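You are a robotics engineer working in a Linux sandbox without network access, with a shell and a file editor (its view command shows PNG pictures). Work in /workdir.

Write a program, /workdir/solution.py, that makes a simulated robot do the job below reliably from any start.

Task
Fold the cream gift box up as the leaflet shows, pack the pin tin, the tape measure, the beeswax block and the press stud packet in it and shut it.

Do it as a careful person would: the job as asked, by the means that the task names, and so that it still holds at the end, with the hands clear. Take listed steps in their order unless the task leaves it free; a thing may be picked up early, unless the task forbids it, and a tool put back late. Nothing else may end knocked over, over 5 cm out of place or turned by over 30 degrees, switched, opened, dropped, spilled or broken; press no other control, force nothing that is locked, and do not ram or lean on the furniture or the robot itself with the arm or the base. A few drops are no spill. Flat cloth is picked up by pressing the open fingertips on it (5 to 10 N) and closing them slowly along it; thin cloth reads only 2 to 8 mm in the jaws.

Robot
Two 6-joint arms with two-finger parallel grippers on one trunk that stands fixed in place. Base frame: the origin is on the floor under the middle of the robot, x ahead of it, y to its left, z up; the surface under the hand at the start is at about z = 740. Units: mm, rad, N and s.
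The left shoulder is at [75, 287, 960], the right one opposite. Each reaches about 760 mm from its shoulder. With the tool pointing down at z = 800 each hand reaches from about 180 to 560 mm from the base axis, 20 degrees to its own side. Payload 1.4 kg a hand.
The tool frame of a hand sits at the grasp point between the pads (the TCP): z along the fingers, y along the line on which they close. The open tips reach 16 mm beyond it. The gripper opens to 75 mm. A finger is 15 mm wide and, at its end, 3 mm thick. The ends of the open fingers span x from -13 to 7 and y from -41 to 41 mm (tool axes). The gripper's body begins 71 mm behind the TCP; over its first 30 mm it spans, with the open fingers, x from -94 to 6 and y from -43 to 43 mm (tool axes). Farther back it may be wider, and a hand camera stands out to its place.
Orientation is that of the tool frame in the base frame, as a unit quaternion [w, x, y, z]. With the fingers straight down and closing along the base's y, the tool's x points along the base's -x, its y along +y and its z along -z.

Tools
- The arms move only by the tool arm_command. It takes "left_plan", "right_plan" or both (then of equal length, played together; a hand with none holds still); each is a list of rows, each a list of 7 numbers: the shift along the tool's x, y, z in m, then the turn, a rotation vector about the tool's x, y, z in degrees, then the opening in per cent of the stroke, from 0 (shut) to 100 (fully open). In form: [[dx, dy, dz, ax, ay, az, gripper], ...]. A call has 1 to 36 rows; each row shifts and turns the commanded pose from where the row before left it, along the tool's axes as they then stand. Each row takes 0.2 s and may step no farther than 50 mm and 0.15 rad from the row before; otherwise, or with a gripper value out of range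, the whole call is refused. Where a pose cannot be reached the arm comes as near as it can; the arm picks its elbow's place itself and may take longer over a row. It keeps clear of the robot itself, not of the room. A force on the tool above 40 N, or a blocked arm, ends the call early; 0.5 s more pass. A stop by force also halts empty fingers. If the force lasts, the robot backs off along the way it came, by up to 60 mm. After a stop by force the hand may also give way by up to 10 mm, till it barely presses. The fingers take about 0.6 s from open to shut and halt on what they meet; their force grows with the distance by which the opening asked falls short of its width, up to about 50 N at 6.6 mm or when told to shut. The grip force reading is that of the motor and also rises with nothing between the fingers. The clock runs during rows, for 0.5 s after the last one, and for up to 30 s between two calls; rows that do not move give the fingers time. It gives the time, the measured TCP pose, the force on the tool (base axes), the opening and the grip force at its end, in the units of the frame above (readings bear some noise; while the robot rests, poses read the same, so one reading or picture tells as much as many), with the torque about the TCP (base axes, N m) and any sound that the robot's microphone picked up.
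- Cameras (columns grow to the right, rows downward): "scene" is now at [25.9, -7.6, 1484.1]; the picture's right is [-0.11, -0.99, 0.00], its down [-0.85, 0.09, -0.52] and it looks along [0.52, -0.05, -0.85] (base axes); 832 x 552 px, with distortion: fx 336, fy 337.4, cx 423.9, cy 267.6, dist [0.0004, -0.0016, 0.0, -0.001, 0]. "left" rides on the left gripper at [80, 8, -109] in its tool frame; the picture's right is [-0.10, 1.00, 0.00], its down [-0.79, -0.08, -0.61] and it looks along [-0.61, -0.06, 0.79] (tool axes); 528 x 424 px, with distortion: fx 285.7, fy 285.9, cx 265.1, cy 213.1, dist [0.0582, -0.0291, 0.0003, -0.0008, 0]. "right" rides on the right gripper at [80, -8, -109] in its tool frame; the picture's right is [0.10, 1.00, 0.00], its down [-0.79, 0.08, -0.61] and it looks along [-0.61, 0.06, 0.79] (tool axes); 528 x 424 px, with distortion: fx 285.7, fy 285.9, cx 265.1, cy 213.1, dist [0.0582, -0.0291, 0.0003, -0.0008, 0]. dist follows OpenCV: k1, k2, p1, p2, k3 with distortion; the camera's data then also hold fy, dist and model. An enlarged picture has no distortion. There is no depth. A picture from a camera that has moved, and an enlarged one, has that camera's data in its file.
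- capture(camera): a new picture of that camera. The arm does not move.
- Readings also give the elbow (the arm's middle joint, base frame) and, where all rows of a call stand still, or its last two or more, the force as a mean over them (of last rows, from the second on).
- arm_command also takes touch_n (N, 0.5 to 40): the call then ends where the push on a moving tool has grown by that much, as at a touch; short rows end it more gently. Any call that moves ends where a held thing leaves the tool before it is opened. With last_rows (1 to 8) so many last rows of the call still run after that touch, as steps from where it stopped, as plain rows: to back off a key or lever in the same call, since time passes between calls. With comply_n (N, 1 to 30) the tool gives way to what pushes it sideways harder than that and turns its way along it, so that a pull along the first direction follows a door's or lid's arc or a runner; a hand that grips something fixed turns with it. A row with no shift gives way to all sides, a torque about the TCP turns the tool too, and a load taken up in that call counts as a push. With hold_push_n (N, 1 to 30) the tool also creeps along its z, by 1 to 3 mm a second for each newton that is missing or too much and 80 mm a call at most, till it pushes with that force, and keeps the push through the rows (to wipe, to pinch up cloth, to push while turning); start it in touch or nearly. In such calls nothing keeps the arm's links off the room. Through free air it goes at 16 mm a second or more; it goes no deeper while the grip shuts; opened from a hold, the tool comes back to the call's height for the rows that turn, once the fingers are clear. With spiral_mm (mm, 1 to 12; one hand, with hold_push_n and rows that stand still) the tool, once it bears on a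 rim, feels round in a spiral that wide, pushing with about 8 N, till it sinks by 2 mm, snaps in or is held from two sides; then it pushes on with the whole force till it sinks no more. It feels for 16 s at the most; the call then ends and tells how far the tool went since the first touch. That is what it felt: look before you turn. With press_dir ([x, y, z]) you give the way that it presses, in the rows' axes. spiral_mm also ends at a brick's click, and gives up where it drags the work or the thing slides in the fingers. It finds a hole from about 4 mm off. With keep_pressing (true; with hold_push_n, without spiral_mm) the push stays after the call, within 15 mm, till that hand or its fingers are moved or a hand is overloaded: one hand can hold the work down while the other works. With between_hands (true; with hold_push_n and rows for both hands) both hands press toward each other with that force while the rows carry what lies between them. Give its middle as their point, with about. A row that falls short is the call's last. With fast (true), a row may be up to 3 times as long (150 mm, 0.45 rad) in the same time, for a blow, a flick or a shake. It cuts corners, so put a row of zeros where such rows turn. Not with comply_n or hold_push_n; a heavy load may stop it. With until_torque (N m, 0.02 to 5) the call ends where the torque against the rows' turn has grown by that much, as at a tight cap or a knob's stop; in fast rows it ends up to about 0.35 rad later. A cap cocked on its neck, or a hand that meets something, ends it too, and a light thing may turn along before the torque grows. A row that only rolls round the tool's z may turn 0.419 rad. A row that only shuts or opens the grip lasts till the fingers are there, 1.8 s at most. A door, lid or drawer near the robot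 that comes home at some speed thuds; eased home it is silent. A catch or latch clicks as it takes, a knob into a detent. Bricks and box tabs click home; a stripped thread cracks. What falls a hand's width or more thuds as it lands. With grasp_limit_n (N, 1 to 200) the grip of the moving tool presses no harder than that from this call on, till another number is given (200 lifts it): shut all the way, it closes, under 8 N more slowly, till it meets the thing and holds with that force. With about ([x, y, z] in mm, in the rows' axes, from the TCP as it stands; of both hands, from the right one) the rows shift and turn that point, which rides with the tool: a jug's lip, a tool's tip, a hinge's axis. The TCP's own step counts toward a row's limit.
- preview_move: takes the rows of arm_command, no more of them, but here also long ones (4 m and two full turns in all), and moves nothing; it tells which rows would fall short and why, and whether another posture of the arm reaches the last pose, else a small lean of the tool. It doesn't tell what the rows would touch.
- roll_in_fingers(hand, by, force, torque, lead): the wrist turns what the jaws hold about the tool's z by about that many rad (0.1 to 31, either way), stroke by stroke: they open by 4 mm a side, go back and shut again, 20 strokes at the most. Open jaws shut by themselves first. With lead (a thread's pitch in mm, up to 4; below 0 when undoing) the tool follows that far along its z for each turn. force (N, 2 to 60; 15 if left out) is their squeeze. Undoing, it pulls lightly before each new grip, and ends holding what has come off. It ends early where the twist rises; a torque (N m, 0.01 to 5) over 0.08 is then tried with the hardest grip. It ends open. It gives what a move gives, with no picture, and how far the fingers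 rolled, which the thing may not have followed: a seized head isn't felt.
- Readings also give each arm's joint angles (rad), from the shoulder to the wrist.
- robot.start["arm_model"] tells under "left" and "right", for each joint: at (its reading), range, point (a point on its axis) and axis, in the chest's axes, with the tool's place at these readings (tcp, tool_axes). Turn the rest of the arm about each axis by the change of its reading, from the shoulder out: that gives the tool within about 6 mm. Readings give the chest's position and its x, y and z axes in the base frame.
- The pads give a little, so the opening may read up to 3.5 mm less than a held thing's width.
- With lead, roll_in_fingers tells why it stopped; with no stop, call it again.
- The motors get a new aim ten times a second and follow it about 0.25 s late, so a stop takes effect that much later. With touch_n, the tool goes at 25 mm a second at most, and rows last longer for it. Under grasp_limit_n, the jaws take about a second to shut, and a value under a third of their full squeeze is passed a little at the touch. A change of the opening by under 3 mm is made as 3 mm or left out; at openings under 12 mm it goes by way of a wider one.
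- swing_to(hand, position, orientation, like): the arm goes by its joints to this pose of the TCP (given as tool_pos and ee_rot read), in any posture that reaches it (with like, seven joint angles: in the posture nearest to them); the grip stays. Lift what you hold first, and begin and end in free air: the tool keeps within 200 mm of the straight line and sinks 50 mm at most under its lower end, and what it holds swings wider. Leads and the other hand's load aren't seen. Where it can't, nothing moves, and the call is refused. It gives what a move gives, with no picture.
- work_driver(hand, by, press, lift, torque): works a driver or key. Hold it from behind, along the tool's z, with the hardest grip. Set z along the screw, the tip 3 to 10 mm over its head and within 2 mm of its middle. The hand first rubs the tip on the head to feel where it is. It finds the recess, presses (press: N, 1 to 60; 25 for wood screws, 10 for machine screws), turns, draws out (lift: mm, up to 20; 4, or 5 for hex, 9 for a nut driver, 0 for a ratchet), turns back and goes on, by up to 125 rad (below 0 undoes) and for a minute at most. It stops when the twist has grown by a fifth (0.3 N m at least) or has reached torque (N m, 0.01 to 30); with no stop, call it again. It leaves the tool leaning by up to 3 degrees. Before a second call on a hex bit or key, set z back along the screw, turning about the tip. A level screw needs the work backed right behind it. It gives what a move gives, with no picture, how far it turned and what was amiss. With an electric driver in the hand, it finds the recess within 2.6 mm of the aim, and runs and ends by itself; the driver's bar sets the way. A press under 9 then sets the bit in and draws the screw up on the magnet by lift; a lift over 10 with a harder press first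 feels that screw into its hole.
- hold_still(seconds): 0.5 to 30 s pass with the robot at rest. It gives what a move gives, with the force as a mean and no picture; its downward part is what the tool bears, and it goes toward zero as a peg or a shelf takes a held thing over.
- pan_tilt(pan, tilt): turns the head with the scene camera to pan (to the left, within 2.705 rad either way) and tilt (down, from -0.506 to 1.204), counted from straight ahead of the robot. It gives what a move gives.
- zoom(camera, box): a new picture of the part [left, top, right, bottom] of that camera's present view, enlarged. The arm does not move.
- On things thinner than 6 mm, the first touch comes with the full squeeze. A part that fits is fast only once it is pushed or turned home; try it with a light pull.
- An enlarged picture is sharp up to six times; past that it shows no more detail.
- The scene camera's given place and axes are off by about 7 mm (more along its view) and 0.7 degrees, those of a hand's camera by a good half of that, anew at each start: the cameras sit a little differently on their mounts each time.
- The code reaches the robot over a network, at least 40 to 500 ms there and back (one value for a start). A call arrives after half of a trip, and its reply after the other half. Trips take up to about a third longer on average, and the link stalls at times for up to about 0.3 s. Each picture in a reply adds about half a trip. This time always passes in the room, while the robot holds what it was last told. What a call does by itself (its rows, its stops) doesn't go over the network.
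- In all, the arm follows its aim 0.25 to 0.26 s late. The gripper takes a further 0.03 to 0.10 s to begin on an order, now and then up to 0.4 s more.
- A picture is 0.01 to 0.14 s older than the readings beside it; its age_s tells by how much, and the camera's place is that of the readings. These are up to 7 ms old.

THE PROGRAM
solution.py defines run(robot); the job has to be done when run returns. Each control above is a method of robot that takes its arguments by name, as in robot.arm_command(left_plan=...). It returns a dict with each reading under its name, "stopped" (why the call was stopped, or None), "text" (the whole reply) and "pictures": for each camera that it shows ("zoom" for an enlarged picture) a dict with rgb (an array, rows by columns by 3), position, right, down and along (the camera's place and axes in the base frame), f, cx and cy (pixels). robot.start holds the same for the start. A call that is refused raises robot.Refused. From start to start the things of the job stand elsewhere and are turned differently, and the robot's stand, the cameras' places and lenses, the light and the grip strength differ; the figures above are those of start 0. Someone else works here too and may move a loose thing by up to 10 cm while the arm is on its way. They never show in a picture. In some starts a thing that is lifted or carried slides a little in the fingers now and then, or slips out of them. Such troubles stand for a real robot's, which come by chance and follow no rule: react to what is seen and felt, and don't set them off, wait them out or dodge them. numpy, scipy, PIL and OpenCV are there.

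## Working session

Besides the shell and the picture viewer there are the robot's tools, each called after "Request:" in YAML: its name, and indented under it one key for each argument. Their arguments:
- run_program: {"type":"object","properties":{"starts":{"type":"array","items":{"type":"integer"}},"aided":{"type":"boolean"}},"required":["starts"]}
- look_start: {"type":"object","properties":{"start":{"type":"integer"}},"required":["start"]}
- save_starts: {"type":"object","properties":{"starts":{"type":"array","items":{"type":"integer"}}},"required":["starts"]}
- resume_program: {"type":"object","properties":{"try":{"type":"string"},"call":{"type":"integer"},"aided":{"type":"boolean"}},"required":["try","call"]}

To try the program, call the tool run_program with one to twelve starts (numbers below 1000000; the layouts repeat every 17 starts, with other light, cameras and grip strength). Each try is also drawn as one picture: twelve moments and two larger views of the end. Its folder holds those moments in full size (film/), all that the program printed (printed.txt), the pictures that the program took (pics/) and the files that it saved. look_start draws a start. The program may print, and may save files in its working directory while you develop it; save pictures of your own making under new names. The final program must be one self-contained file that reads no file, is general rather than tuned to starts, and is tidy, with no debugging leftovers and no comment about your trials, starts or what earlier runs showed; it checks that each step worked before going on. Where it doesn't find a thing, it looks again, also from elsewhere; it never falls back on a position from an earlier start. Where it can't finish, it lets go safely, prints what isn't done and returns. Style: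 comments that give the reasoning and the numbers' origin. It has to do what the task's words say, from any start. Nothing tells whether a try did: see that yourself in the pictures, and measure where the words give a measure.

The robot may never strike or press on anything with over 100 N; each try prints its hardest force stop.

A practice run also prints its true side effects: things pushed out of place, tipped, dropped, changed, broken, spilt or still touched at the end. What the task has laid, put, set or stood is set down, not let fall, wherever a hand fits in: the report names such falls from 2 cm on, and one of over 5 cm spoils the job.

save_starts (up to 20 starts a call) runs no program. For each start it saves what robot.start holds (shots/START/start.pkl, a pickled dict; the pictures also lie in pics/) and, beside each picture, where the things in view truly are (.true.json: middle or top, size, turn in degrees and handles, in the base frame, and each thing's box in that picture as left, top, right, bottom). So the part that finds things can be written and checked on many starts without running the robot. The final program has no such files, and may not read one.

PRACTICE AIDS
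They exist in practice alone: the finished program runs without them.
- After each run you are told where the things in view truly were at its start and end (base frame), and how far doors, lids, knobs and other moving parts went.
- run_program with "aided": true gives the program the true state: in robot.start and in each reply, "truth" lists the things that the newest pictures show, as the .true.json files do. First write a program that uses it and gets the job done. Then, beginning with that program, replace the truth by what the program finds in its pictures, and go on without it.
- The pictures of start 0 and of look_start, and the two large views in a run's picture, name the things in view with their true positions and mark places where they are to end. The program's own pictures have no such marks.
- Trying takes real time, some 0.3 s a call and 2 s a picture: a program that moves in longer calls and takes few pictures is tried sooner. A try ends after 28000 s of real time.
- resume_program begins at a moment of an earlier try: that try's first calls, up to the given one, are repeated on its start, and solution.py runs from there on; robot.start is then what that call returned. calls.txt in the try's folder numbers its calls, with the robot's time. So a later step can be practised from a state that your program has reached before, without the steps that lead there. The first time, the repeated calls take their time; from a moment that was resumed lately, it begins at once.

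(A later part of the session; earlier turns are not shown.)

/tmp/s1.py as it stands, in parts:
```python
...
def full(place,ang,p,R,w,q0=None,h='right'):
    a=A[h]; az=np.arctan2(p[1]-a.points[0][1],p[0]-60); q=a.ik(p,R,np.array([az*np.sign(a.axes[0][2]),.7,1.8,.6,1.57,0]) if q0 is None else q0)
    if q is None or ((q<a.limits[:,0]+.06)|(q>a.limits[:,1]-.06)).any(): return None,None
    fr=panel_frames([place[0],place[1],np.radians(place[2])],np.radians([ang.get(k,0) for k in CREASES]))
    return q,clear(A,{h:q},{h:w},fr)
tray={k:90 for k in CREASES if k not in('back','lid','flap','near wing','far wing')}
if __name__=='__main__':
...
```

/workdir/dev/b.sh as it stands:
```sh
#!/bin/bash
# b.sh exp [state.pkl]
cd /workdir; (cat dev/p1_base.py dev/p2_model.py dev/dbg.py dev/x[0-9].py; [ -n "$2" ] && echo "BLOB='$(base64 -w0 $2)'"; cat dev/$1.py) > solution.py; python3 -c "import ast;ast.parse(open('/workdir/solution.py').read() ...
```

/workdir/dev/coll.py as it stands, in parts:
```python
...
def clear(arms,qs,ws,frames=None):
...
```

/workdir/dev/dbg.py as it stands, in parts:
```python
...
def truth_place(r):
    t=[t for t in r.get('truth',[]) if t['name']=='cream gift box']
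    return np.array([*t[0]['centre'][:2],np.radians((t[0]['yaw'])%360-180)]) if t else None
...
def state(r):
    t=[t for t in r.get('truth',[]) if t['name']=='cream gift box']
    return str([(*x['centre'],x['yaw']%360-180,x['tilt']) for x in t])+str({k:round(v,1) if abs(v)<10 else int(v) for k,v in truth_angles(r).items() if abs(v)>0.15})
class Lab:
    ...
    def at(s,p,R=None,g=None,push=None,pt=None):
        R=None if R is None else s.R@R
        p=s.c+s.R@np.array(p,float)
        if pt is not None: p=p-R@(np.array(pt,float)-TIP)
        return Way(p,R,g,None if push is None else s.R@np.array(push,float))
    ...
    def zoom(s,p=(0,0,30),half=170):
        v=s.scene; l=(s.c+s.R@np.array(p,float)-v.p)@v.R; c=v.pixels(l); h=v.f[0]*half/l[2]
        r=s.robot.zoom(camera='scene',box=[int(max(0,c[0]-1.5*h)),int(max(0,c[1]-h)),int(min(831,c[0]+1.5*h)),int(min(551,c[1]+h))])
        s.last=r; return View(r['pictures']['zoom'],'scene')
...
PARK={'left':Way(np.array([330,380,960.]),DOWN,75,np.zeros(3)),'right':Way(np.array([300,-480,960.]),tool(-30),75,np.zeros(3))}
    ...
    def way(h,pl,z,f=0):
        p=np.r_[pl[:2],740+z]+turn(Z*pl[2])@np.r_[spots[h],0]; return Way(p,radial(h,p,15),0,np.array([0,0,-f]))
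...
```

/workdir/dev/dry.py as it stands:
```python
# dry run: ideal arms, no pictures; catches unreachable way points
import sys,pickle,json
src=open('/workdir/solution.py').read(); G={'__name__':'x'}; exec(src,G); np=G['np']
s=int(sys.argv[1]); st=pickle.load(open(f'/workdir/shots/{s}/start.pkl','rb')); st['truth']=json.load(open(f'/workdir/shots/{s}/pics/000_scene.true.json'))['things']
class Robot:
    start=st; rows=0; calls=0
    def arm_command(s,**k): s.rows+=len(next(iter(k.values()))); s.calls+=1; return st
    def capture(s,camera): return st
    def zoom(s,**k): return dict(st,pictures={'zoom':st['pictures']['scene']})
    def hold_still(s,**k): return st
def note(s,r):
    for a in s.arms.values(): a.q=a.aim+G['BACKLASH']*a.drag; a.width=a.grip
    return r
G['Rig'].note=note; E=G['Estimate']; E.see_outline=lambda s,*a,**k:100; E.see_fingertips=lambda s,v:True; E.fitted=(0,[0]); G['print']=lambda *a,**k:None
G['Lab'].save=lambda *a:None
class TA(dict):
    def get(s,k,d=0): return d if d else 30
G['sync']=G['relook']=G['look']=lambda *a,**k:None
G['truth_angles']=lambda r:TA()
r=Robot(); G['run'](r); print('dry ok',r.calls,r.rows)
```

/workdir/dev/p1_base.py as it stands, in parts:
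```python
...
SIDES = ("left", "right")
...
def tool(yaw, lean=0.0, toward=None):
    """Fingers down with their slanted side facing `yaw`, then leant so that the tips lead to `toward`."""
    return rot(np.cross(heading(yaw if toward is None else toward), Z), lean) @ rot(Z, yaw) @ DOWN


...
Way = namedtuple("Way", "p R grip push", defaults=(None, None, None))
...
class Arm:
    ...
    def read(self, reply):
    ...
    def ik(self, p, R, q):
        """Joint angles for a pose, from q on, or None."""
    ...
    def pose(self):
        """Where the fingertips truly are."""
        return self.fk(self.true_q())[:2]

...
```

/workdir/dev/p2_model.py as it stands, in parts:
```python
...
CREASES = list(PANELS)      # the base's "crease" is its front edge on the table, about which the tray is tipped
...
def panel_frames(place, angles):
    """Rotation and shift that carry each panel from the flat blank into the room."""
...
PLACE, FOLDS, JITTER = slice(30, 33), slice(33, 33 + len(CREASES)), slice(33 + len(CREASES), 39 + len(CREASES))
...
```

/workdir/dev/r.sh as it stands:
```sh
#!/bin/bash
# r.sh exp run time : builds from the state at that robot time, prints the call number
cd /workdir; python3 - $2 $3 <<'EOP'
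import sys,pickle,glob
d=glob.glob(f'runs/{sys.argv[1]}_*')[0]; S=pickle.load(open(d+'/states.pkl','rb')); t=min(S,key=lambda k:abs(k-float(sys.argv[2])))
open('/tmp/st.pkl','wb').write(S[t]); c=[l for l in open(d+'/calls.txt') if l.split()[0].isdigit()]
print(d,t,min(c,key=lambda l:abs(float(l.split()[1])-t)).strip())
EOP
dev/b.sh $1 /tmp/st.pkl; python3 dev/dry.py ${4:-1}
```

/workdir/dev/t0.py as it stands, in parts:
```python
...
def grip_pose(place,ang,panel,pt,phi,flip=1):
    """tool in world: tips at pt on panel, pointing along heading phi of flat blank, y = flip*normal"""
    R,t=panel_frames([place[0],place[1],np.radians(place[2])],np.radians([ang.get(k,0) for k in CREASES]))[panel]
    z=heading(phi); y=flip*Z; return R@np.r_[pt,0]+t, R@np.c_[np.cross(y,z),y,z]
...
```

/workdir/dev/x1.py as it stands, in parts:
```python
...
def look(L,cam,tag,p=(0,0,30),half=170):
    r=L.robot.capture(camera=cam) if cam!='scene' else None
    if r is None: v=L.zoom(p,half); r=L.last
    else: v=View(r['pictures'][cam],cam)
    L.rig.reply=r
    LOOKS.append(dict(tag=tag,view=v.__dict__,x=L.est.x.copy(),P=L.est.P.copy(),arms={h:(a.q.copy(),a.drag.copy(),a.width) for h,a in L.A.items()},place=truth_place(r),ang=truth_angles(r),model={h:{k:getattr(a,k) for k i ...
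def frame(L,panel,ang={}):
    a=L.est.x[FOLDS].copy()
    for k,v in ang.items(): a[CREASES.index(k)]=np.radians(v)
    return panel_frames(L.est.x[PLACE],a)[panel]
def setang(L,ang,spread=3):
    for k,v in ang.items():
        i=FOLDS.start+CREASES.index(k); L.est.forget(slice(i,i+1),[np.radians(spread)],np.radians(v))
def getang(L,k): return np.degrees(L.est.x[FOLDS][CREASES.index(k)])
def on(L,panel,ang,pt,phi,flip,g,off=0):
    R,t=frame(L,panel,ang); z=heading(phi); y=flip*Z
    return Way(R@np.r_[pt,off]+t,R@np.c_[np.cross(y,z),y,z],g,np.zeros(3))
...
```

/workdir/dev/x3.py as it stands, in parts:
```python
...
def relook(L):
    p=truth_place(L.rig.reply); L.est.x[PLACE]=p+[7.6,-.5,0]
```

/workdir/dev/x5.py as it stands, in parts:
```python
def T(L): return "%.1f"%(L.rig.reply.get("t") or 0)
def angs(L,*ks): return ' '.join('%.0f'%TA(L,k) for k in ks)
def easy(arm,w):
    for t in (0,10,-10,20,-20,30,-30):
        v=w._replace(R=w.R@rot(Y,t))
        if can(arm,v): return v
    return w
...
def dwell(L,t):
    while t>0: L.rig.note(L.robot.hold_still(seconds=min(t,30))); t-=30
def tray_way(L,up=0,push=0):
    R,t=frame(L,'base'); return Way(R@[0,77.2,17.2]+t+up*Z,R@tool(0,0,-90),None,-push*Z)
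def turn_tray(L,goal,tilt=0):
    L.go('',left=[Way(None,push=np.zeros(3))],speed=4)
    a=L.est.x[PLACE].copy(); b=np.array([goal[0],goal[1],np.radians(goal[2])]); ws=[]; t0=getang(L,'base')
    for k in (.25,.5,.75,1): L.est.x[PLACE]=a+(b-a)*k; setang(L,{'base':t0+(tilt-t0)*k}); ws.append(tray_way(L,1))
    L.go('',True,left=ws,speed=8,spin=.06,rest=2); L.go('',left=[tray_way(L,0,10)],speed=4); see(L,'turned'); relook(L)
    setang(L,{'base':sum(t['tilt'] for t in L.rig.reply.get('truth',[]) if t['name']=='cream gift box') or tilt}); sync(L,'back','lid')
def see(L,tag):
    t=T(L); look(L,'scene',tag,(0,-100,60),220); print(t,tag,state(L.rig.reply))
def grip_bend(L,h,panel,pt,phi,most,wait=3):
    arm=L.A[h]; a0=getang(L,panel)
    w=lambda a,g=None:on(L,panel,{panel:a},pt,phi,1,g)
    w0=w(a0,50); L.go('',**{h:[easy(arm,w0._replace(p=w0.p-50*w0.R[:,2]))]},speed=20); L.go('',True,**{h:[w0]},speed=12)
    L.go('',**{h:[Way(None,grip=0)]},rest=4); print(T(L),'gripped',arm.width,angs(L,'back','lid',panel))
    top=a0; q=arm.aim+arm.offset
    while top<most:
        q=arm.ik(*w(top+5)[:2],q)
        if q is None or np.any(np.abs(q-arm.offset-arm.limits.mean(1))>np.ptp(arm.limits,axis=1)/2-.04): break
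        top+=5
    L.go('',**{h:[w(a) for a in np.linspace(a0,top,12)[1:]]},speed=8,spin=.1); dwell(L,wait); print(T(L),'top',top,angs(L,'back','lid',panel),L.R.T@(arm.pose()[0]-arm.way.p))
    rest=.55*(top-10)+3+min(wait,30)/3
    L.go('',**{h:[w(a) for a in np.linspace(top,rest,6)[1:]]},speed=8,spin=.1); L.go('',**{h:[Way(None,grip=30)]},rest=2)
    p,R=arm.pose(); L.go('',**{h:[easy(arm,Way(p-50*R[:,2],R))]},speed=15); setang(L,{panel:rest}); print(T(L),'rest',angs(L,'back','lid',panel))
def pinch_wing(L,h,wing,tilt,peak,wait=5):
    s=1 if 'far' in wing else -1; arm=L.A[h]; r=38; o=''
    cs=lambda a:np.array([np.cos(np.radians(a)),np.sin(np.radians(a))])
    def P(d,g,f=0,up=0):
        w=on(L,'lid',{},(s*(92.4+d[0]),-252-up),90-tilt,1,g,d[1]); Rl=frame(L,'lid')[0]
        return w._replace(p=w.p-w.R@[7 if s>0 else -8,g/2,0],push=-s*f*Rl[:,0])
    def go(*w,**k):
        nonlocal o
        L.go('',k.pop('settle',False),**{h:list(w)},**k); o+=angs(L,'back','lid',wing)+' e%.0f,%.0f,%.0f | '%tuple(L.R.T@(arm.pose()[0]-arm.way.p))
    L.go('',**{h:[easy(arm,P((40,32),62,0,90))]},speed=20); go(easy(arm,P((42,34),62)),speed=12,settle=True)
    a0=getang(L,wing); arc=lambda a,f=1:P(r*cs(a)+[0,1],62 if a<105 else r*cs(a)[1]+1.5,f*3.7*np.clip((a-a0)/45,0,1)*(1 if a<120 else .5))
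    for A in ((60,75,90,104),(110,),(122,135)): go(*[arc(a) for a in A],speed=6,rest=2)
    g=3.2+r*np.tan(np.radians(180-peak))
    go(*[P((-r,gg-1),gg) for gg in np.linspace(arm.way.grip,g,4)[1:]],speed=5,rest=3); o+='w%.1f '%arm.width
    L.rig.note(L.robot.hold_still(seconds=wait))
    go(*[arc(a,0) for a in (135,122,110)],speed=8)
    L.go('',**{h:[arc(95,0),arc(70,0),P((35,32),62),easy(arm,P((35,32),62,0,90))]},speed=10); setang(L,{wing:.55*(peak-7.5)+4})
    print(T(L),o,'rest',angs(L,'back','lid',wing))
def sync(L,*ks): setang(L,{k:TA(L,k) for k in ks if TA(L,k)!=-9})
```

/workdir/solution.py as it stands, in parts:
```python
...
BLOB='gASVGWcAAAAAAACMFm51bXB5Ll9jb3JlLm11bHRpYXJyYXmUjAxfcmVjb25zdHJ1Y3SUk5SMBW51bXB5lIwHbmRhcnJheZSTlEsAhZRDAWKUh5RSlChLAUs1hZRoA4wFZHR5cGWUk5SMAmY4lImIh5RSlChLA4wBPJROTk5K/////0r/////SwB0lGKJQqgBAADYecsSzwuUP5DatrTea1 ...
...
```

```bash
cd /workdir; cat > /tmp/s9.py <<'E'
exec(open('/tmp/s1.py').read().split("if __name__")[0])
a=A['right']; print(a.limits*57.3)
for tilt in (0,10):
 for x,y in ((365,-50),(365,-130),(400,-90)):
  for psi in (-10,0,10,20):
    o=f'{tilt} {x},{y},{psi}: '
    for phi in (66,76):
      ang=dict(tray,base=tilt,back=36,lid=5); q=np.array([0,.5,2,.6,1,0])
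      for w in (60,100,130,158):
        ang['near wing']=w; p,R=grip_pose((x,y,psi),ang,'near wing',(-128,-254),phi); q=a.ik(p,R,q) if q is not None else None
      o+=str(None if q is None else q*57.3)
    print(o)
E
python3 /tmp/s9.py
```

```text
[[-148.  173.]
 [ -88.  118.]
 [   2.  175.]
 [ -88.   88.]
 [   2.  178.]
 [-118.  118.]]
0 365,-50,-10: [-19.  13. 131.  69.  59. 129.][-23.   7. 139.  61.  53. 129.]
0 365,-50,0: [-17.  25. 115.  77.  63. 122.][-21.  20. 123.  69.  57. 121.]
0 365,-50,10: [-14.  36.  98.  86.  68. 116.][-18.  32. 106.  79.  61. 114.]
0 365,-50,20: [-11.  47.  77.  96.  72. 110.][-15.  43.  86.  89.  65. 109.]
0 365,-130,-10: [-35.  22. 120.  78.  68. 115.][-41.  18. 127.  72.  62. 112.]
0 365,-130,0: [-31.  32. 105.  85.  72. 110.][-36.  29. 111.  79.  65. 108.]
0 365,-130,10: [-26.  42.  87.  93.  75. 106.][-30.  39.  94.  88.  69. 104.]
0 365,-130,20: [-22.  54.  67. 103.  79. 102.][-25.  50.  74.  98.  72. 100.]
0 400,-90,-10: [-25.  23. 118.  75.  62. 124.][-29.  18. 127.  67.  55. 124.]
0 400,-90,0: [-22.  34. 101.  84.  66. 118.][-26.  29. 109.  76.  59. 117.]
0 400,-90,10: [-19.  45.  81.  94.  70. 112.][-22.  41.  90.  87.  63. 111.]
0 400,-90,20: [-15.  59.  56. 107.  75. 107.][-19.  54.  67.  99.  67. 105.]
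10 365,-50,-10: [ -7.   1. 125.  78.  62. 147.][-10.  -8. 134.  69.  57. 149.]
10 365,-50,0: [ -7.  13. 112.  83.  66. 137.][-11.   6. 121.  75.  61. 137.]
10 365,-50,10: [ -6.  24.  98.  90.  71. 128.][-10.  18. 107.  81.  65. 127.]
10 365,-50,20: [ -4.  35.  81.  97.  75. 121.][ -8.  29.  91.  89.  68. 120.]
10 365,-130,-10: [-25.   8. 118.  84.  70. 129.][-30.   2. 126.  78.  64. 128.]
10 365,-130,0: [-23.  19. 105.  89.  74. 123.][-27.  13. 113.  83.  68. 120.]
10 365,-130,10: [-20.  29.  91.  95.  78. 117.][-24.  24.  99.  88.  71. 114.]
10 365,-130,20: [-16.  39.  75. 102.  82. 111.][-20.  35.  83.  95.  74. 109.]
10 400,-90,-10: [-14.  11. 114.  82.  65. 140.][-18.   3. 123.  73.  60. 140.]
10 400,-90,0: [-14.  22. 100.  88.  69. 131.][-17.  16. 109.  80.  63. 130.]
10 400,-90,10: [-12.  33.  84.  96.  74. 123.][-16.  27.  94.  87.  67. 122.]
10 400,-90,20: [ -9.  45.  64. 105.  78. 117.][-13.  39.  75.  97.  71. 115.]
```

```bash
cd /workdir; cat > /tmp/s8.py <<'E'
exec(open('/tmp/s1.py').read().split("if __name__")[0])
def path(pl,b1,wing,pt,phi,top=160,b0=36,lid=4):
    ang=dict(tray,back=b0,lid=lid); q=None; ql=None; o={}; j=9; jn=0
    for a in [-1]+list(range(0,top+1,10)):
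        k=np.clip((a-90)/(top-90),0,1); ang['back']=b0+(b1-b0)*k; ang[wing]=max(a,0)
        p,R=grip_pose(pl,ang,wing,pt,phi); p=p-50*R[:,2]*(a<0); q,c=full(pl,ang,p,R,2,q)
        if q is None: return f'fails at {a}'
        fr=panel_frames([pl[0],pl[1],np.radians(pl[2])],np.radians([ang.get(k,0) for k in CREASES])); Rb,t=fr['base']
        ql,cl=full(pl,ang,Rb@[0,77.2,17]+t,Rb@tool(0,0,-90),6,ql,'left')
        if ql is None: return f'left fails at {a}'
        c=clear(A,{'left':ql,'right':q},{'left':6,'right':2},fr)
        for n in ('hands','rown','rslab','rtab','rbox','rleaf'): o[n]=min(o.get(n,999),c[n][0])
        m=np.ptp(A['right'].limits,axis=1)/2-np.abs(q-A['right'].limits.mean(1))
        if m.min()<j: j,jn=m.min(),m.argmin()+1
    return ' '.join(f'{n}={v:.0f}' for n,v in o.items())+' j%d:%.0f'%(jn,np.degrees(j))
import sys
if sys.argv[1]=='n':
  for pl in ((365,-50,12),(365,-90,10),(345,-50,14),(380,-70,8)):
    for b in (22,14): print('near',pl,b,path(pl,b,'near wing',(-128,-254),66))
  for pl in ((365,-50,-30),(365,-10,-32),(345,-30,-34)):
    for b in (50,62): print('far',pl,b,path(pl,b,'far wing',(127,-255),86))
else:
  for pt,phi in (((-30,-312),55),((-10,-312),70),((0,-312),90)):
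   for pl in ((365,-50,12),(365,-50,0)):
    for b in (20,8): print('flap',phi,pl,b,path(pl,b,'flap',pt,phi,150))
E
python3 /tmp/s8.py n > /tmp/n.txt & python3 /tmp/s8.py f; wait; cat /tmp/n.txt
```

```text
flap 55 (365, -50, 12) 20 fails at -1
flap 55 (365, -50, 12) 8 fails at -1
flap 55 (365, -50, 0) 20 fails at -1
flap 55 (365, -50, 0) 8 fails at -1
flap 70 (365, -50, 12) 20 fails at -1
flap 70 (365, -50, 12) 8 fails at -1
flap 70 (365, -50, 0) 20 fails at -1
flap 70 (365, -50, 0) 8 fails at -1
flap 90 (365, -50, 12) 20 fails at -1
flap 90 (365, -50, 12) 8 fails at -1
flap 90 (365, -50, 0) 20 fails at -1
flap 90 (365, -50, 0) 8 fails at -1
near (365, -50, 12) 22 fails at -1
near (365, -50, 12) 14 fails at -1
near (365, -90, 10) 22 fails at -1
near (365, -90, 10) 14 fails at -1
near (345, -50, 14) 22 fails at -1
near (345, -50, 14) 14 fails at -1
near (380, -70, 8) 22 fails at -1
near (380, -70, 8) 14 fails at -1
far (365, -50, -30) 50 fails at -1
far (365, -50, -30) 62 fails at -1
far (365, -10, -32) 50 fails at -1
far (365, -10, -32) 62 fails at -1
far (345, -30, -34) 50 fails at -1
far (345, -30, -34) 62 fails at -1
```

```bash
cd /workdir; sed -i "s/not in('back'/not in('base','back'/" /tmp/s1.py; python3 /tmp/s8.py n > /tmp/n.txt & python3 /tmp/s8.py f; wait; cat /tmp/n.txt
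```

```text
flap 55 (365, -50, 12) 20 fails at 150
flap 55 (365, -50, 12) 8 hands=97 rown=106 rslab=62 rtab=27 rbox=9 rleaf=168 j5:20
flap 55 (365, -50, 0) 20 hands=51 rown=58 rslab=22 rtab=27 rbox=-8 rleaf=201 j5:6
flap 55 (365, -50, 0) 8 hands=71 rown=58 rslab=22 rtab=27 rbox=9 rleaf=196 j5:13
flap 70 (365, -50, 12) 20 hands=35 rown=138 rslab=96 rtab=46 rbox=14 rleaf=134 j5:4
flap 70 (365, -50, 12) 8 hands=53 rown=138 rslab=100 rtab=30 rbox=14 rleaf=126 j4:8
flap 70 (365, -50, 0) 20 fails at 150
flap 70 (365, -50, 0) 8 hands=56 rown=99 rslab=62 rtab=30 rbox=14 rleaf=150 j5:18
flap 90 (365, -50, 12) 20 fails at -1
flap 90 (365, -50, 12) 8 fails at -1
flap 90 (365, -50, 0) 20 fails at -1
flap 90 (365, -50, 0) 8 fails at -1
near (365, -50, 12) 22 fails at 150
near (365, -50, 12) 14 fails at 140
near (365, -90, 10) 22 fails at 140
near (365, -90, 10) 14 fails at 140
near (345, -50, 14) 22 fails at 150
near (345, -50, 14) 14 fails at 140
near (380, -70, 8) 22 fails at 150
near (380, -70, 8) 14 fails at 140
far (365, -50, -30) 50 fails at 150
far (365, -50, -30) 62 fails at 160
far (365, -10, -32) 50 hands=201 rown=75 rslab=77 rtab=128 rbox=7 rleaf=219 j6:7
far (365, -10, -32) 62 hands=152 rown=75 rslab=77 rtab=128 rbox=7 rleaf=219 j6:16
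far (345, -30, -34) 50 hands=201 rown=49 rslab=53 rtab=128 rbox=7 rleaf=247 j6:6
far (345, -30, -34) 62 hands=152 rown=49 rslab=53 rtab=128 rbox=7 rleaf=247 j6:17
```

```bash
cd /workdir; cat > /tmp/s9.py <<'E'
exec(open('/tmp/s1.py').read().split("if __name__")[0])
a=A['right']
for x,y in ((365,-50),(350,-110),(350,-170)):
  for psi in (-15,-5,5,15):
    o=f'{x},{y},{psi}: '
    for back,lid in ((36,4),(22,4),(14,-2),(45,-8)):
      ang=dict(tray,back=back,lid=lid); q=np.array([0,.5,2,.6,1,0])
      for w in (60,100,130,158):
        ang['near wing']=w; p,R=grip_pose((x,y,psi),ang,'near wing',(-128,-254),68); q=a.ik(p,R,q) if q is not None else None
      o+=str(None if q is None else q[3:]*57.3)
    print(o)
E
python3 /tmp/s9.py
```

```text
365,-50,-15: [ 64.  55. 132.][ 62.  53. 108.][65. 53. 89.][ 65.  53. 129.]
365,-50,-5: [ 72.  59. 124.][ 73.  57. 104.][79. 55. 88.][ 73.  58. 121.]
365,-50,5: [ 80.  64. 117.][ 85.  61. 101.][93. 59. 86.][ 82.  62. 114.]
365,-50,15: [ 90.  68. 112.][98. 65. 97.][110.  62.  84.][ 92.  67. 109.]
350,-110,-15: [ 72.  64. 117.][71. 64. 98.][75. 64. 84.][ 73.  63. 113.]
350,-110,-5: [ 77.  68. 112.][80. 66. 96.][87. 65. 83.][ 79.  66. 109.]
350,-110,5: [ 85.  71. 108.][90. 69. 94.][100.  67.  82.][ 86.  70. 106.]
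350,-110,15: [ 93.  74. 104.][102.  72.  92.][117.  70.  81.][ 95.  73. 102.]
350,-170,-15: [ 77.  71. 108.][79. 70. 93.][86. 70. 81.][ 79.  70. 105.]
350,-170,-5: [ 84.  74. 105.][89. 72. 92.][97. 71. 81.][ 85.  73. 102.]
350,-170,5: [ 91.  77. 102.][99. 75. 90.][112.  73.  80.][93. 76. 99.]
350,-170,15: [99. 80. 98.][112.  77.  88.]None[102.  79.  96.]
```

```bash
cd /workdir; python3 - <<'E'
s=open('dev/x5.py').read()
a=s.index('def tray_way'); b=s.index('def pinch_wing')
s=s[:a]+'''def tray_way(L,up=0,push=0):
    R,t=frame(L,'base'); return Way(R@[0,77.2,17.2]+t+up*Z,R@tool(0,0,-90),None,-push*Z)
def pl(g): return np.array([g[0],g[1],np.radians(g[2])])
def turn_tray(L,goal):
    L.go('',left=[Way(None,push=np.zeros(3))],speed=4); setang(L,{'base':0})
    a=L.est.x[PLACE].copy(); b=pl(goal); ws=[]
    for k in (.25,.5,.75,1): L.est.x[PLACE]=a+(b-a)*k; ws.append(tray_way(L,.5))
    L.go('',True,left=ws,speed=8,spin=.06,rest=2); see(L,'turned'); relook(L); sync(L,'back','lid')
def see(L,tag):
    t=T(L); look(L,'scene',tag,(0,-100,60),220); print(t,tag,state(L.rig.reply))
def grip_bend(L,panel,pt,phi,top,back,goal=None,wait=10):
    h='right'; arm=L.A[h]; a0=getang(L,panel); b0=getang(L,'back'); p0=L.est.x[PLACE].copy(); p1=p0 if goal is None else pl(goal)
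    w=lambda a,g=None,b=b0:on(L,panel,{panel:a,'back':b},pt,phi,1,g)
    w0=w(a0,44); L.go('',**{h:[easy(arm,w0._replace(p=w0.p-50*w0.R[:,2]))]},speed=20); L.go('',True,**{h:[w0]},speed=12)
    L.go('',**{h:[Way(None,grip=0)]},rest=4); print(T(L),'gripped',arm.width,angs(L,'back','lid',panel))
    lw=L.A['left'].way; R0,t0=frame(L,'base'); ws={'left':[],'right':[]}; ramp=lambda a:b0+(back-b0)*np.clip((a-90)/(top-90),0,1)
    for a in np.linspace(a0,top,34)[1:]:
        L.est.x[PLACE]=p0+(p1-p0)*np.clip((a-30)/100,0,1); R,t=frame(L,'base'); S=R@R0.T
        ws['left'].append(Way(S@(lw.p-t0)+t,S@lw.R)); ws['right'].append(w(a,None,ramp(a)))
    if goal is None: del ws['left']
    L.go('',**ws,speed=20,spin=.13); dwell(L,wait); see(L,'top'); print(L.R.T@(arm.pose()[0]-arm.way.p))
    rest=.55*(top-7.5)+5
    L.go('',**{h:[w(a,None,ramp(a)) for a in np.linspace(top,rest,8)[1:]]},speed=10,spin=.1); L.go('',**{h:[Way(None,grip=24)]},rest=2)
    p,R=arm.pose(); L.go('',**{h:[easy(arm,Way(p-50*R[:,2],R))]},speed=15); setang(L,{panel:rest}); see(L,'rest'); sync(L,'back','lid',panel)
'''+s[b:]
open('dev/x5.py','w').write(s)
E
cat > dev/e25.py <<'E'
def work(robot):
    L=Lab(robot,BLOB); at=L.at; setang(L,{'back':37,'lid':7,'flap':1.4})
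    turn_tray(L,(365,-50,16))
    grip_bend(L,'near wing',(-128,-254),68,158,24,(365,-50,-6))
    turn_tray(L,(365,-10,-32))
    grip_bend(L,'far wing',(127,-255),86,158,58)
    turn_tray(L,(365,-50,12))
    grip_bend(L,'flap',(-30,-312),57,150,9)
    L.go('',right=[PARK['right']]); see(L,'done')
E
dev/r.sh e25 053 980.9
```

```text
runs/053_start1 980.9 398 980.9 s arm_command
dry ok 28 298
```

Request:
resume_program:
  try: "053_start1"
  call: 398
  aided: true

```text
start 1: the program ran to its end; ended at 1135 s after 60 calls; force stops 0; side effects: kit box front is still touched; kit box inner is still touched; picture: runs/056_start1/film.png
truly, at the start (base frame, mm): cream gift box middle [390.0, -72.0, 741.0], turned -171.0 degrees; pin tin middle [363.0, 257.0, 749.0], turned -130.0 degrees; cream gift box inside top [390.0, -73.0, 742.0], turned -171.0 degrees; tape measure middle [277.0, 201.0, 750.0], turned 71.0 degrees; beeswax block middle [636.0, 234.0, 749.0], turned 78.0 degrees; press stud packet middle [453.0, 190.0, 749.0], turned 133.0 degrees; cream gift box right front ear middle [251.0, 14.0, 741.0], turned to -0.0 degrees (shut 90.0, open 0.0); cream gift box right side middle [268.0, -91.0, 741.0], turned to 0.0 degrees (shut 90.0, open 0.0); cream gift box front wall middle [373.0, 34.0, 741.0], turned to -0.0 degrees (shut 90.0, open 0.0); cream gift box inner wall middle [364.0, 93.0, 741.0], turned to -0.0 degrees (shut 90.0, open 0.0); cream gift box wall top middle [368.0, 64.0, 741.0], turned to -0.0 degrees (shut 90.0, open 0.0); cream gift box right back ear middle [285.0, -196.0, 741.0], turned to 0.0 degrees (shut 90.0, open 0.0); cream gift box back wall middle [407.0, -177.0, 741.0], turned to -0.0 degrees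 (shut 90.0, open 0.0); cream gift box left front ear middle [495.0, 53.0, 741.0], turned to -0.0 degrees (shut 90.0, open 0.0); cream gift box left side middle [512.0, -52.0, 741.0], turned to 0.0 degrees (shut 90.0, open 0.0); cream gift box right lid wing middle [311.0, -301.0, 741.0], turned to 0.0 degrees (shut 90.0, open 0.0)
truly, at the end (base frame, mm): cream gift box middle [356.0, -56.0, 742.0], turned -168.0 degrees; pin tin middle [363.0, 257.0, 749.0], turned -130.0 degrees; cream gift box inside top [357.0, -57.0, 743.0], turned -168.0 degrees; tape measure middle [277.0, 201.0, 750.0], turned 71.0 degrees; press stud packet middle [453.0, 190.0, 749.0], turned 133.0 degrees; cream gift box front wall middle [340.0, 23.0, 769.0], turned to 89.6 degrees (shut 90.0, open 0.0); cream gift box wall top middle [340.0, 21.0, 796.0], turned to 88.8 degrees (shut 90.0, open 0.0); cream gift box right front ear middle [274.0, 6.0, 769.0], turned to 89.6 degrees (shut 90.0, open 0.0); cream gift box left side middle [450.0, -35.0, 769.0], turned to 90.0 degrees (shut 90.0, open 0.0); cream gift box right side middle [262.0, -76.0, 769.0], turned to 89.2 degrees (shut 90.0, open 0.0); cream gift box left back ear middle [438.0, -118.0, 770.0], turned to 87.5 degrees (shut 90.0, open 0.0); cream gift box right back ear middle [308.0, -148.0, 770.0], turned to 84.8 degrees (shut 90.0, open 0.0); cream gift box back wall middle [379.0, -160.0, 748.0], turned to 11.5 degrees (shut 90.0, open 0.0); cream gift box lid flap middle [414.0, -324.0, 821.0], turned to 83.5 degrees (shut 90.0, open 0.0); cream gift box right lid wing middle [308.0, -274.0, 798.0], turned to 87.9 degrees (shut 90.0, open 0.0); cream gift box lid middle [400.0, -257.0, 776.0], turned to 4.9 degrees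 (shut 90.0, open 0.0)
truly, parts that move: cream gift box right front ear turns from 90 (shut) to 0 (open) degrees: -0 at the start, -0 to 89.6 on the way, 89.6 at the end; cream gift box right side turns from 90 (shut) to 0 (open) degrees: 0 at the start, 0 to 89.5 on the way, 89.2 at the end; cream gift box front wall turns from 90 (shut) to 0 (open) degrees: -0 at the start, -0 to 90.2 on the way, 89.6 at the end; cream gift box inner wall turns from 90 (shut) to 0 (open) degrees: -0 at the start, -0 to 91.7 on the way, 91.7 at the end; cream gift box wall top turns from 90 (shut) to 0 (open) degrees: -0 at the start, -0 to 88.8 on the way, 88.8 at the end; cream gift box right back ear turns from 90 (shut) to 0 (open) degrees: 0 at the start, 0 to 86.5 on the way, 84.8 at the end; cream gift box back wall turns from 90 (shut) to 0 (open) degrees: -0 at the start, -0 to 38 on the way, 11.5 at the end; cream gift box left front ear turns from 90 (shut) to 0 (open) degrees: -0 at the start, -0 to 89.8 on the way, 89.6 at the end
991.4 turned [(359.0, -55.0, 742.0, 16.0, 1)]{'inner': 91, 'front': 89, 'rim': 88, 'far front ear': 89, 'near front ear': 89, 'far': 90, 'near': 89, 'far back ear': 87, 'near back ear': 86, 'back': 38, 'flap': 1.4}
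1002.9 gripped 1.2 -9 7 -1
1021.7 top [(355.0, -45.0, 742.0, -6.0, 1)]{'inner': 91, 'front': 89, 'rim': 88, 'near wing': 157, 'far front ear': 89, 'flap': -21, 'lid': 4.4, 'far': 90, 'near': 89, 'far back ear': 87, 'near back ear': 84, 'back': 24}
[-8.   0.7 -1.4]
1030.7 rest [(355.0, -46.0, 742.0, -6.0, 1)]{'inner': 91, 'front': 89, 'rim': 88, 'far front ear': 89, 'near wing': 87, 'far': 90, 'flap': -10, 'near': 89, 'lid': 5.6, 'far back ear': 87, 'near back ear': 85, 'back': 33}
1039.6 turned [(352.0, -7.0, 742.0, -31.0, 0)]{'inner': 91, 'front': 89, 'rim': 88, 'far front ear': 89, 'flap': -10, 'far': 90, 'near': 89, 'lid': 6.3, 'far back ear': 87, 'near back ear': 85}
1052.2 gripped 1.2 -9 1 1
1070.9 top [(355.0, -6.0, 741.0, -32.0, 0)]{'inner': 91, 'front': 89, 'rim': 88, 'far wing': 158, 'far front ear': 89, 'flap': -21, 'lid': 12, 'far': 90, 'near': 89, 'far back ear': 88, 'near wing': 87}
[ 0.5 -1.8  0.6]
1079.5 rest [(356.0, -6.0, 741.0, -32.0, 0)]{'inner': 91, 'front': 89, 'rim': 88, 'far front ear': 89, 'flap': -10, 'far wing': 87, 'far': 90, 'near': 89, 'lid': 3.8, 'far back ear': 87, 'near back ear': 86}
1090.2 turned [(356.0, -49.0, 741.0, 12.0, 0)]{'inner': 91, 'front': 89, 'rim': 88, 'far front ear': 89, 'near front ear': 89, 'near wing': 87, 'far': 90, 'flap': -10, 'near': 89, 'lid': 3.9, 'far back ear': 87, 'near back ear': 85}
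1102.8 gripped 1.2 -9 6 -1
1121.6 top [(357.0, -53.0, 741.0, 13.0, 0)]{'inner': 91, 'front': 89, 'rim': 88, 'flap': 150, 'lid': 5.3, 'far front ear': 89, 'near wing': 87, 'near front ear': 89, 'far': 90, 'near': 89, 'far wing': 87, 'back': 7.9}
[ 2.1  1.  -0.8]
1130.1 rest [(357.0, -55.0, 742.0, 12.0, 0)]{'inner': 91, 'front': 89, 'rim': 88, 'far front ear': 89, 'near front ear': 89, 'far': 90, 'near': 89, 'near wing': 87, 'flap': 83, 'far back ear': 87, 'lid': 4.9, 'near back ear': 84}
1134.0 done [(356.0, -56.0, 742.0, 12.0, 0)]{'inner': 91, 'front': 89, 'rim': 88, 'far front ear': 89, 'near front ear': 89, 'far': 90, 'near': 89, 'far back ear': 87, 'near back ear': 84, 'back': 11, 'flap': 83, 'near wing': 87}
```

```bash
cd /workdir; cat > dev/x6.py <<'E'
def cs(a): return np.array([np.cos(np.radians(a)),np.sin(np.radians(a))])
def close_lid(L):
    A=L.A; W=('back','lid','flap','near wing','far wing','near back ear','far back ear')
    def go(tag,**k):
        L.go('',k.pop('settle',False),**k); t=T(L)
        if tag: L.zoom((0,-30,60),200); L.rig.reply=L.last; print(t,tag,angs(L,*W),*[h[0]+str(L.R.T@(A[h].pose()[0]-A[h].way.p)) for h in SIDES if h in k],truth_place(L.rig.reply)*[1,1,57.3])
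    def lid(al,s,f=0,down=0):
        b=min(90,al-np.interp(al,[20,60,104],[4,8,14])); d=cs(180-al); n=cs(90-al); p=np.array([-79.6,.8])+55*cs(180-b)+s*d-2*n
        return L.at([0,*p],tool(0,50,90),0,[0,*(f*n-down*d)])
    def Lw(v,z,f=(0,0)): return L.at([0,v,z],tool(0,45,-90),0,[0,*f])
    go('',left=[Way(None,grip=24,push=np.zeros(3))],rest=3,squeeze=200); go('',left=[L.at([0,77.2,85],tool(0,0,-90))],speed=15)
    go('',left=[Lw(105,80),Lw(92,48)],settle=True,speed=15); go('stop',left=[Lw(82,48)],speed=3)
    a0=getang(L,'back')+getang(L,'lid'); e=lid(a0,175); e=e._replace(p=e.p-25*Z)
    go('',right=[e._replace(p=e.p+80*Z),e],speed=20,settle=True); w=lid(a0,135); go('',right=[w._replace(p=w.p-20*Z)],speed=8)
    go('up',right=[lid(a,np.interp(a,[30,80],[135,110]),np.interp(a,[30,100],[.5,1.4])) for a in np.linspace(a0,95,10)],speed=12)
    for al in (110,122,134,146,154): go('lid %d'%al,right=[lid(a,110,1.7,1.2) for a in (al-6,al)],speed=8)
    def flap(ph,g,f):
        K=np.array([-79.6,55.8])+151.4*cs(ph); n=cs(ph-g+90); p=K+28*cs(ph-g)+2*n; return Lw(*p,-f*n)
    go('',left=[Lw(100,60),Lw(92,96)],speed=10,settle=True)
    go('flap',left=[flap(26,g,max(0,g-83)*.09) for g in (80,90,100,115)],speed=5,rest=2)
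    for ph in (20,14): go('in %d'%ph,left=[flap(ph,ph+90,(ph+7)*.09)],right=[lid(180-ph,110,1.7,1.)],speed=5,rest=2)
    go('off',left=[Lw(85,80),Lw(110,110)],speed=10)
    for ph,f in ((7,2.5),(0,3),(-1,6),(-1,10)): go('down %d %d'%(ph,f),right=[lid(180-ph,110,f)],speed=5,rest=2)
    w=lid(180,110); go('free',right=[w,w._replace(p=w.p+90*Z)],speed=8); dwell(L,20); see(L,'end')
E
cat > dev/e26.py <<'E'
def work(robot):
    L=Lab(robot,BLOB); setang(L,{'back':11.5,'lid':5}); L.zoom(); L.rig.reply=L.last; relook(L)
    close_lid(L); L.go('',left=[PARK['left']],right=[PARK['right']]); see(L,'parked')
E
dev/r.sh e26 056 1133.6
```

```text
runs/056_start1 1134.0 457 1134.0 s arm_commandTraceback (most recent call last):
  File "/workdir/dev/dry.py", line 20, in <module>
    r=Robot(); G['run'](r); print('dry ok',r.calls,r.rows)
               ~~~~~~~~^^^
  File "<string>", line 592, in run
  File "<string>", line 963, in work
  File "<string>", line 949, in close_lid
  File "<string>", line 940, in go
  File "<string>", line 557, in go
  File "<string>", line 190, in move
  File "<string>", line 154, in commands
x.Trouble: the right arm would pass a joint's end at [ 392. -382.  884.]
```

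```bash
cd /workdir; sed -i 's/    close_lid(L);/    turn_tray(L,(365,-70,-8)); close_lid(L);/' dev/e26.py; dev/r.sh e26 056 1133.6
```

```text
runs/056_start1 1134.0 457 1134.0 s arm_command
dry ok 25 198
```

Request:
resume_program:
  try: "056_start1"
  call: 457
  aided: true

```text
start 1: the program crashed; ended at 1147 s after 9 calls; force stops 0; side effects: none; picture: runs/057_start1/film.png
truly, at the start (base frame, mm): cream gift box middle [390.0, -72.0, 741.0], turned -171.0 degrees; pin tin middle [363.0, 257.0, 749.0], turned -130.0 degrees; cream gift box inside top [390.0, -73.0, 742.0], turned -171.0 degrees; tape measure middle [277.0, 201.0, 750.0], turned 71.0 degrees; beeswax block middle [636.0, 234.0, 749.0], turned 78.0 degrees; press stud packet middle [453.0, 190.0, 749.0], turned 133.0 degrees; cream gift box right front ear middle [251.0, 14.0, 741.0], turned to -0.0 degrees (shut 90.0, open 0.0); cream gift box right side middle [268.0, -91.0, 741.0], turned to 0.0 degrees (shut 90.0, open 0.0); cream gift box front wall middle [373.0, 34.0, 741.0], turned to -0.0 degrees (shut 90.0, open 0.0); cream gift box inner wall middle [364.0, 93.0, 741.0], turned to -0.0 degrees (shut 90.0, open 0.0); cream gift box wall top middle [368.0, 64.0, 741.0], turned to -0.0 degrees (shut 90.0, open 0.0); cream gift box right back ear middle [285.0, -196.0, 741.0], turned to 0.0 degrees (shut 90.0, open 0.0); cream gift box back wall middle [407.0, -177.0, 741.0], turned to -0.0 degrees (shut 90.0, open 0.0); cream gift box left front ear middle [495.0, 53.0, 741.0], turned to -0.0 degrees (shut 90.0, open 0.0); cream gift box left side middle [512.0, -52.0, 741.0], turned to 0.0 degrees (shut 90.0, open 0.0); cream gift box right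 lid wing middle [311.0, -301.0, 741.0], turned to 0.0 degrees (shut 90.0, open 0.0)
truly, at the end (base frame, mm): cream gift box middle [351.0, -69.0, 741.0], turned 172.0 degrees; pin tin middle [363.0, 257.0, 749.0], turned -130.0 degrees; cream gift box inside top [351.0, -70.0, 742.0], turned 172.0 degrees; tape measure middle [277.0, 201.0, 750.0], turned 71.0 degrees; press stud packet middle [453.0, 190.0, 749.0], turned 133.0 degrees; cream gift box inner wall middle [362.0, 5.0, 769.0], turned to 91.0 degrees (shut 90.0, open 0.0); cream gift box front wall middle [363.0, 10.0, 769.0], turned to 89.5 degrees (shut 90.0, open 0.0); cream gift box wall top middle [362.0, 8.0, 796.0], turned to 88.2 degrees (shut 90.0, open 0.0); cream gift box left side middle [447.0, -82.0, 769.0], turned to 90.0 degrees (shut 90.0, open 0.0); cream gift box right side middle [256.0, -56.0, 769.0], turned to 89.2 degrees (shut 90.0, open 0.0); cream gift box left back ear middle [407.0, -156.0, 768.0], turned to 87.5 degrees (shut 90.0, open 0.0); cream gift box right back ear middle [274.0, -139.0, 769.0], turned to 84.8 degrees (shut 90.0, open 0.0); cream gift box back wall middle [337.0, -175.0, 746.0], turned to 11.5 degrees (shut 90.0, open 0.0); cream gift box lid flap middle [313.0, -342.0, 818.0], turned to 83.5 degrees (shut 90.0, open 0.0); cream gift box lid middle [323.0, -273.0, 773.0], turned to 4.9 degrees (shut 90.0, open 0.0); cream gift box left lid wing middle [415.0, -284.0, 795.0], turned to 87.7 degrees (shut 90.0, open 0.0)
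truly, parts that move: cream gift box right front ear turns from 90 (shut) to 0 (open) degrees: -0 at the start, -0 to 89.6 on the way, 89.6 at the end; cream gift box right side turns from 90 (shut) to 0 (open) degrees: 0 at the start, 0 to 89.5 on the way, 89.2 at the end; cream gift box front wall turns from 90 (shut) to 0 (open) degrees: -0 at the start, -0 to 90.2 on the way, 89.5 at the end; cream gift box inner wall turns from 90 (shut) to 0 (open) degrees: -0 at the start, -0 to 91.7 on the way, 91 at the end; cream gift box wall top turns from 90 (shut) to 0 (open) degrees: -0 at the start, -0 to 88.8 on the way, 88.2 at the end; cream gift box right back ear turns from 90 (shut) to 0 (open) degrees: 0 at the start, 0 to 87.5 on the way, 84.8 at the end; cream gift box back wall turns from 90 (shut) to 0 (open) degrees: -0 at the start, -0 to 53.2 on the way, 11.5 at the end; cream gift box left front ear turns from 90 (shut) to 0 (open) degrees: -0 at the start, -0 to 89.8 on the way, 89.6 at the end
1143.9 turned [(352.0, -69.0, 741.0, -8.0, 0)]{'inner': 91, 'front': 89, 'rim': 88, 'far front ear': 89, 'far': 90, 'near': 89, 'far back ear': 87, 'near back ear': 84, 'back': 11, 'flap': 83, 'lid': 4.9}
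   TEXT 1146.3 left hand out of reach, approached as far as the arm can: row 1 (row 1: the arm can't take that pose from this posture; short by 0.0 mm and 0.052 rad)
Traceback (most recent call last):
  File "solution.py", line 592, in run
    try: work(robot)
         ~~~~^^^^^^^
  File "solution.py", line 963, in work
    turn_tray(L,(365,-70,-8)); close_lid(L); L.go('',left=[PARK['left']],right=[PARK['right']]); see(L,'parked')
                               ~~~~~~~~~^^^
  File "solution.py", line 946, in close_lid
    go('',left=[Way(None,grip=24,push=np.zeros(3))],rest=3,squeeze=200); go('',left=[L.at([0,77.2,85],tool(0,0,-90))],speed=15)
    ~~^^^^^^^^^^^^^^^^^^^^^^^^^^^^^^^^^^^^^^^^^^^^^^^^^^^^^^^^^^^^^^^^^
  File "solution.py", line 940, in go
    L.go('',k.pop('settle',False),**k); t=T(L)
    ~~~~^^^^^^^^^^^^^^^^^^^^^^^^^^^^^^
  File "solution.py", line 557, in go
    s.rig.move(**kw); hs=[h for h in SIDES if h in kw]
    ~~~~~~~~~~^^^^^^
  File "solution.py", line 222, in move
    raise Trouble(stop or [k for k in reply["text"].split("\n") if "out of reach" in k][0])
<run_path>.Trouble: left hand out of reach, approached as far as the arm can: row 1 (row 1: the arm can't take that pose from this posture; short by 0.0 mm and 0.052 rad)
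```

```bash
cd /workdir; python3 - <<'E'
import pickle,numpy as np
np.set_printoptions(precision=1,suppress=True,linewidth=200)
S=pickle.load(open('runs/057_start1/states.pkl','rb'))
for t,b in S.items():
    x,P,A=pickle.loads(b); a=A['left']; print(t,a['command']*57.3,a['q']*57.3,a['offset']*57.3,a['way'][0],a['width'])
E
tail -4 runs/057_start1/calls.txt
```

```text
1136.7 [38.  47.9 89.5 45.6 85.6 50.4] [37.8 45.6 88.9 46.7 86.7 51.5] [ 1.1  0.1  0.1 -2.1  2.6 -1.2] [348.9  25.5 758.5] 6.2
1143.9 [39.1 53.9 72.5 53.7 89.1 31.7] [39.  54.6 71.7 56.4 87.4 33.2] [ 1.1  0.1  0.1 -2.1  2.6 -1.2] [375.7   6.4 758.5] 5.9
463 1142.6 s arm_command
464 1143.9 s arm_command
465 1144.4 s zoom
466 1146.3 s arm_command
```

```bash
cd /workdir; cat > dev/e27.py <<'E'
def work(robot):
    L=Lab(robot,BLOB); a=L.A['left']
    r=robot.preview_move(left_plan=[[0,0,0,0,0,0,0],[0,0,0,0,0,0,32]]); print(r['text'][:600])
    r=robot.arm_command(left_plan=[[0,0,0,0,0,0,0]]); print(r['text'][:200]); a.read(r); print((a.q-a.command)*1000)
    r=robot.arm_command(left_plan=[[0,0,0,0,0,0,32]]*4,grasp_limit_n=200); print(r['text'][:500]); a.read(r); print((a.q-a.command)*1000); a.grip=24; a.way=a.way._replace(grip=24)
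    for z in (60,90,70):
        L.go('',left=[L.at([0,77.2,z],tool(0,0,-90))],speed=15,rest=2); print((a.q-a.command)*1000,a.drag,(a.q-a.aim)*1000)
E
dev/r.sh e27 057 1143.9 2>&1 | head -1
```

```text
runs/057_start1 1143.9 464 1143.9 s arm_command
```

Request:
resume_program:
  try: "057_start1"
  call: 464
  aided: true

```text
start 1: the program ran to its end; ended at 1154 s after 7 calls; force stops 0; side effects: none; picture: runs/058_start1/film.png
truly, at the start (base frame, mm): cream gift box middle [390.0, -72.0, 741.0], turned -171.0 degrees; pin tin middle [363.0, 257.0, 749.0], turned -130.0 degrees; cream gift box inside top [390.0, -73.0, 742.0], turned -171.0 degrees; tape measure middle [277.0, 201.0, 750.0], turned 71.0 degrees; beeswax block middle [636.0, 234.0, 749.0], turned 78.0 degrees; press stud packet middle [453.0, 190.0, 749.0], turned 133.0 degrees; cream gift box right front ear middle [251.0, 14.0, 741.0], turned to -0.0 degrees (shut 90.0, open 0.0); cream gift box right side middle [268.0, -91.0, 741.0], turned to 0.0 degrees (shut 90.0, open 0.0); cream gift box front wall middle [373.0, 34.0, 741.0], turned to -0.0 degrees (shut 90.0, open 0.0); cream gift box inner wall middle [364.0, 93.0, 741.0], turned to -0.0 degrees (shut 90.0, open 0.0); cream gift box wall top middle [368.0, 64.0, 741.0], turned to -0.0 degrees (shut 90.0, open 0.0); cream gift box right back ear middle [285.0, -196.0, 741.0], turned to 0.0 degrees (shut 90.0, open 0.0); cream gift box back wall middle [407.0, -177.0, 741.0], turned to -0.0 degrees (shut 90.0, open 0.0); cream gift box left front ear middle [495.0, 53.0, 741.0], turned to -0.0 degrees (shut 90.0, open 0.0); cream gift box left side middle [512.0, -52.0, 741.0], turned to 0.0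 degrees (shut 90.0, open 0.0); cream gift box right lid wing middle [311.0, -301.0, 741.0], turned to 0.0 degrees (shut 90.0, open 0.0)
truly, at the end (base frame, mm): cream gift box middle [351.0, -69.0, 741.0], turned 172.0 degrees; pin tin middle [363.0, 257.0, 749.0], turned -130.0 degrees; cream gift box inside top [351.0, -70.0, 742.0], turned 172.0 degrees; tape measure middle [277.0, 201.0, 750.0], turned 71.0 degrees; press stud packet middle [453.0, 190.0, 749.0], turned 133.0 degrees; cream gift box wall top middle [362.0, 8.0, 796.0], turned to 88.2 degrees (shut 90.0, open 0.0); cream gift box inner wall middle [362.0, 5.0, 769.0], turned to 91.0 degrees (shut 90.0, open 0.0); cream gift box front wall middle [363.0, 10.0, 769.0], turned to 89.5 degrees (shut 90.0, open 0.0); cream gift box left side middle [446.0, -83.0, 769.0], turned to 90.0 degrees (shut 90.0, open 0.0); cream gift box right side middle [256.0, -55.0, 769.0], turned to 89.2 degrees (shut 90.0, open 0.0); cream gift box left back ear middle [406.0, -156.0, 768.0], turned to 87.5 degrees (shut 90.0, open 0.0); cream gift box right back ear middle [274.0, -139.0, 769.0], turned to 84.8 degrees (shut 90.0, open 0.0); cream gift box back wall middle [336.0, -175.0, 746.0], turned to 11.5 degrees (shut 90.0, open 0.0); cream gift box lid flap middle [312.0, -342.0, 818.0], turned to 83.5 degrees (shut 90.0, open 0.0); cream gift box lid middle [322.0, -274.0, 773.0], turned to 4.9 degrees (shut 90.0, open 0.0); cream gift box left lid wing middle [415.0, -284.0, 795.0], turned to 87.7 degrees (shut 90.0, open 0.0)
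truly, parts that move: cream gift box right front ear turns from 90 (shut) to 0 (open) degrees: -0 at the start, -0 to -0 on the way, -0 at the end; cream gift box right side turns from 90 (shut) to 0 (open) degrees: 0 at the start, 0 to 89.2 on the way, 89.2 at the end; cream gift box front wall turns from 90 (shut) to 0 (open) degrees: -0 at the start, -0 to 89.8 on the way, 89.5 at the end; cream gift box inner wall turns from 90 (shut) to 0 (open) degrees: -0 at the start, -0 to 91.7 on the way, 91 at the end; cream gift box wall top turns from 90 (shut) to 0 (open) degrees: -0 at the start, -0 to 88.8 on the way, 88.2 at the end; cream gift box right back ear turns from 90 (shut) to 0 (open) degrees: 0 at the start, 0 to 84.8 on the way, 84.8 at the end; cream gift box back wall turns from 90 (shut) to 0 (open) degrees: -0 at the start, -0 to 11.5 on the way, 11.5 at the end; cream gift box left front ear turns from 90 (shut) to 0 (open) degrees: -0 at the start, -0 to -0 on the way, -0 at the end
every row is in reach
t: 1146.2
left_tool_pos: [367.1, 10.9, 779.4]
left_ee_rot: [-0.031, 0.053, 0.998, -0.005]
left_contact_force: [3.9, -3.3, 0.8]
left_mean force: [3.6, -2.39, 0.7]
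left_moment: [0.06, 0.29, 0.09]
left_w
[ -2.   11.4 -12.3  44.2 -30.   20.5]
t: 1147.9
left_tool_pos: [366.7, 11.4, 779.5]
left_ee_rot: [-0.034, 0.052, 0.998, -0.005]
left_contact_force: [0.2, 0.5, -0.4]
left_mean force: [0.34, -0.09, 0.04]
left_moment: [0.02, 0.01, 0.01]
left_width: 24.2
left_grasp_force: 0.1
left_joint angles: [0.679, 0.953, 0.0, 1.251, 0.986, 1.522, 0.574]
left_elbow: [243.0, 152.0, 1112.9]
left hand out of reach, approached as far as the arm can: row 1 (row 1: the arm can't take that pose from this posture; short by 0.0 mm and 0.052 rad)
right_tool_p
[ -3.7  12.7 -13.8  48.1 -33.2  20.5]
[ -7.2  78.9 -85.7  68.3 -31.4  17.5] [ 1. -1. -1.  1.  1. -1.] [ -0.1  66.4 -97.9  73.8  -0.9  -5. ]
[ -8.6  99.4 -97.   73.3 -31.2  13.5] [ 1. -1. -1.  1.  1. -1.] [  -1.6   86.9 -109.2   78.8   -0.7   -9.1]
[ -7.2  29.1 -98.3  88.5 -31.4  13.5] [ 1.  1.  1. -1.  1. -1.] [ -0.2  68.6 -87.7  57.5  -0.9  -9.1]
```

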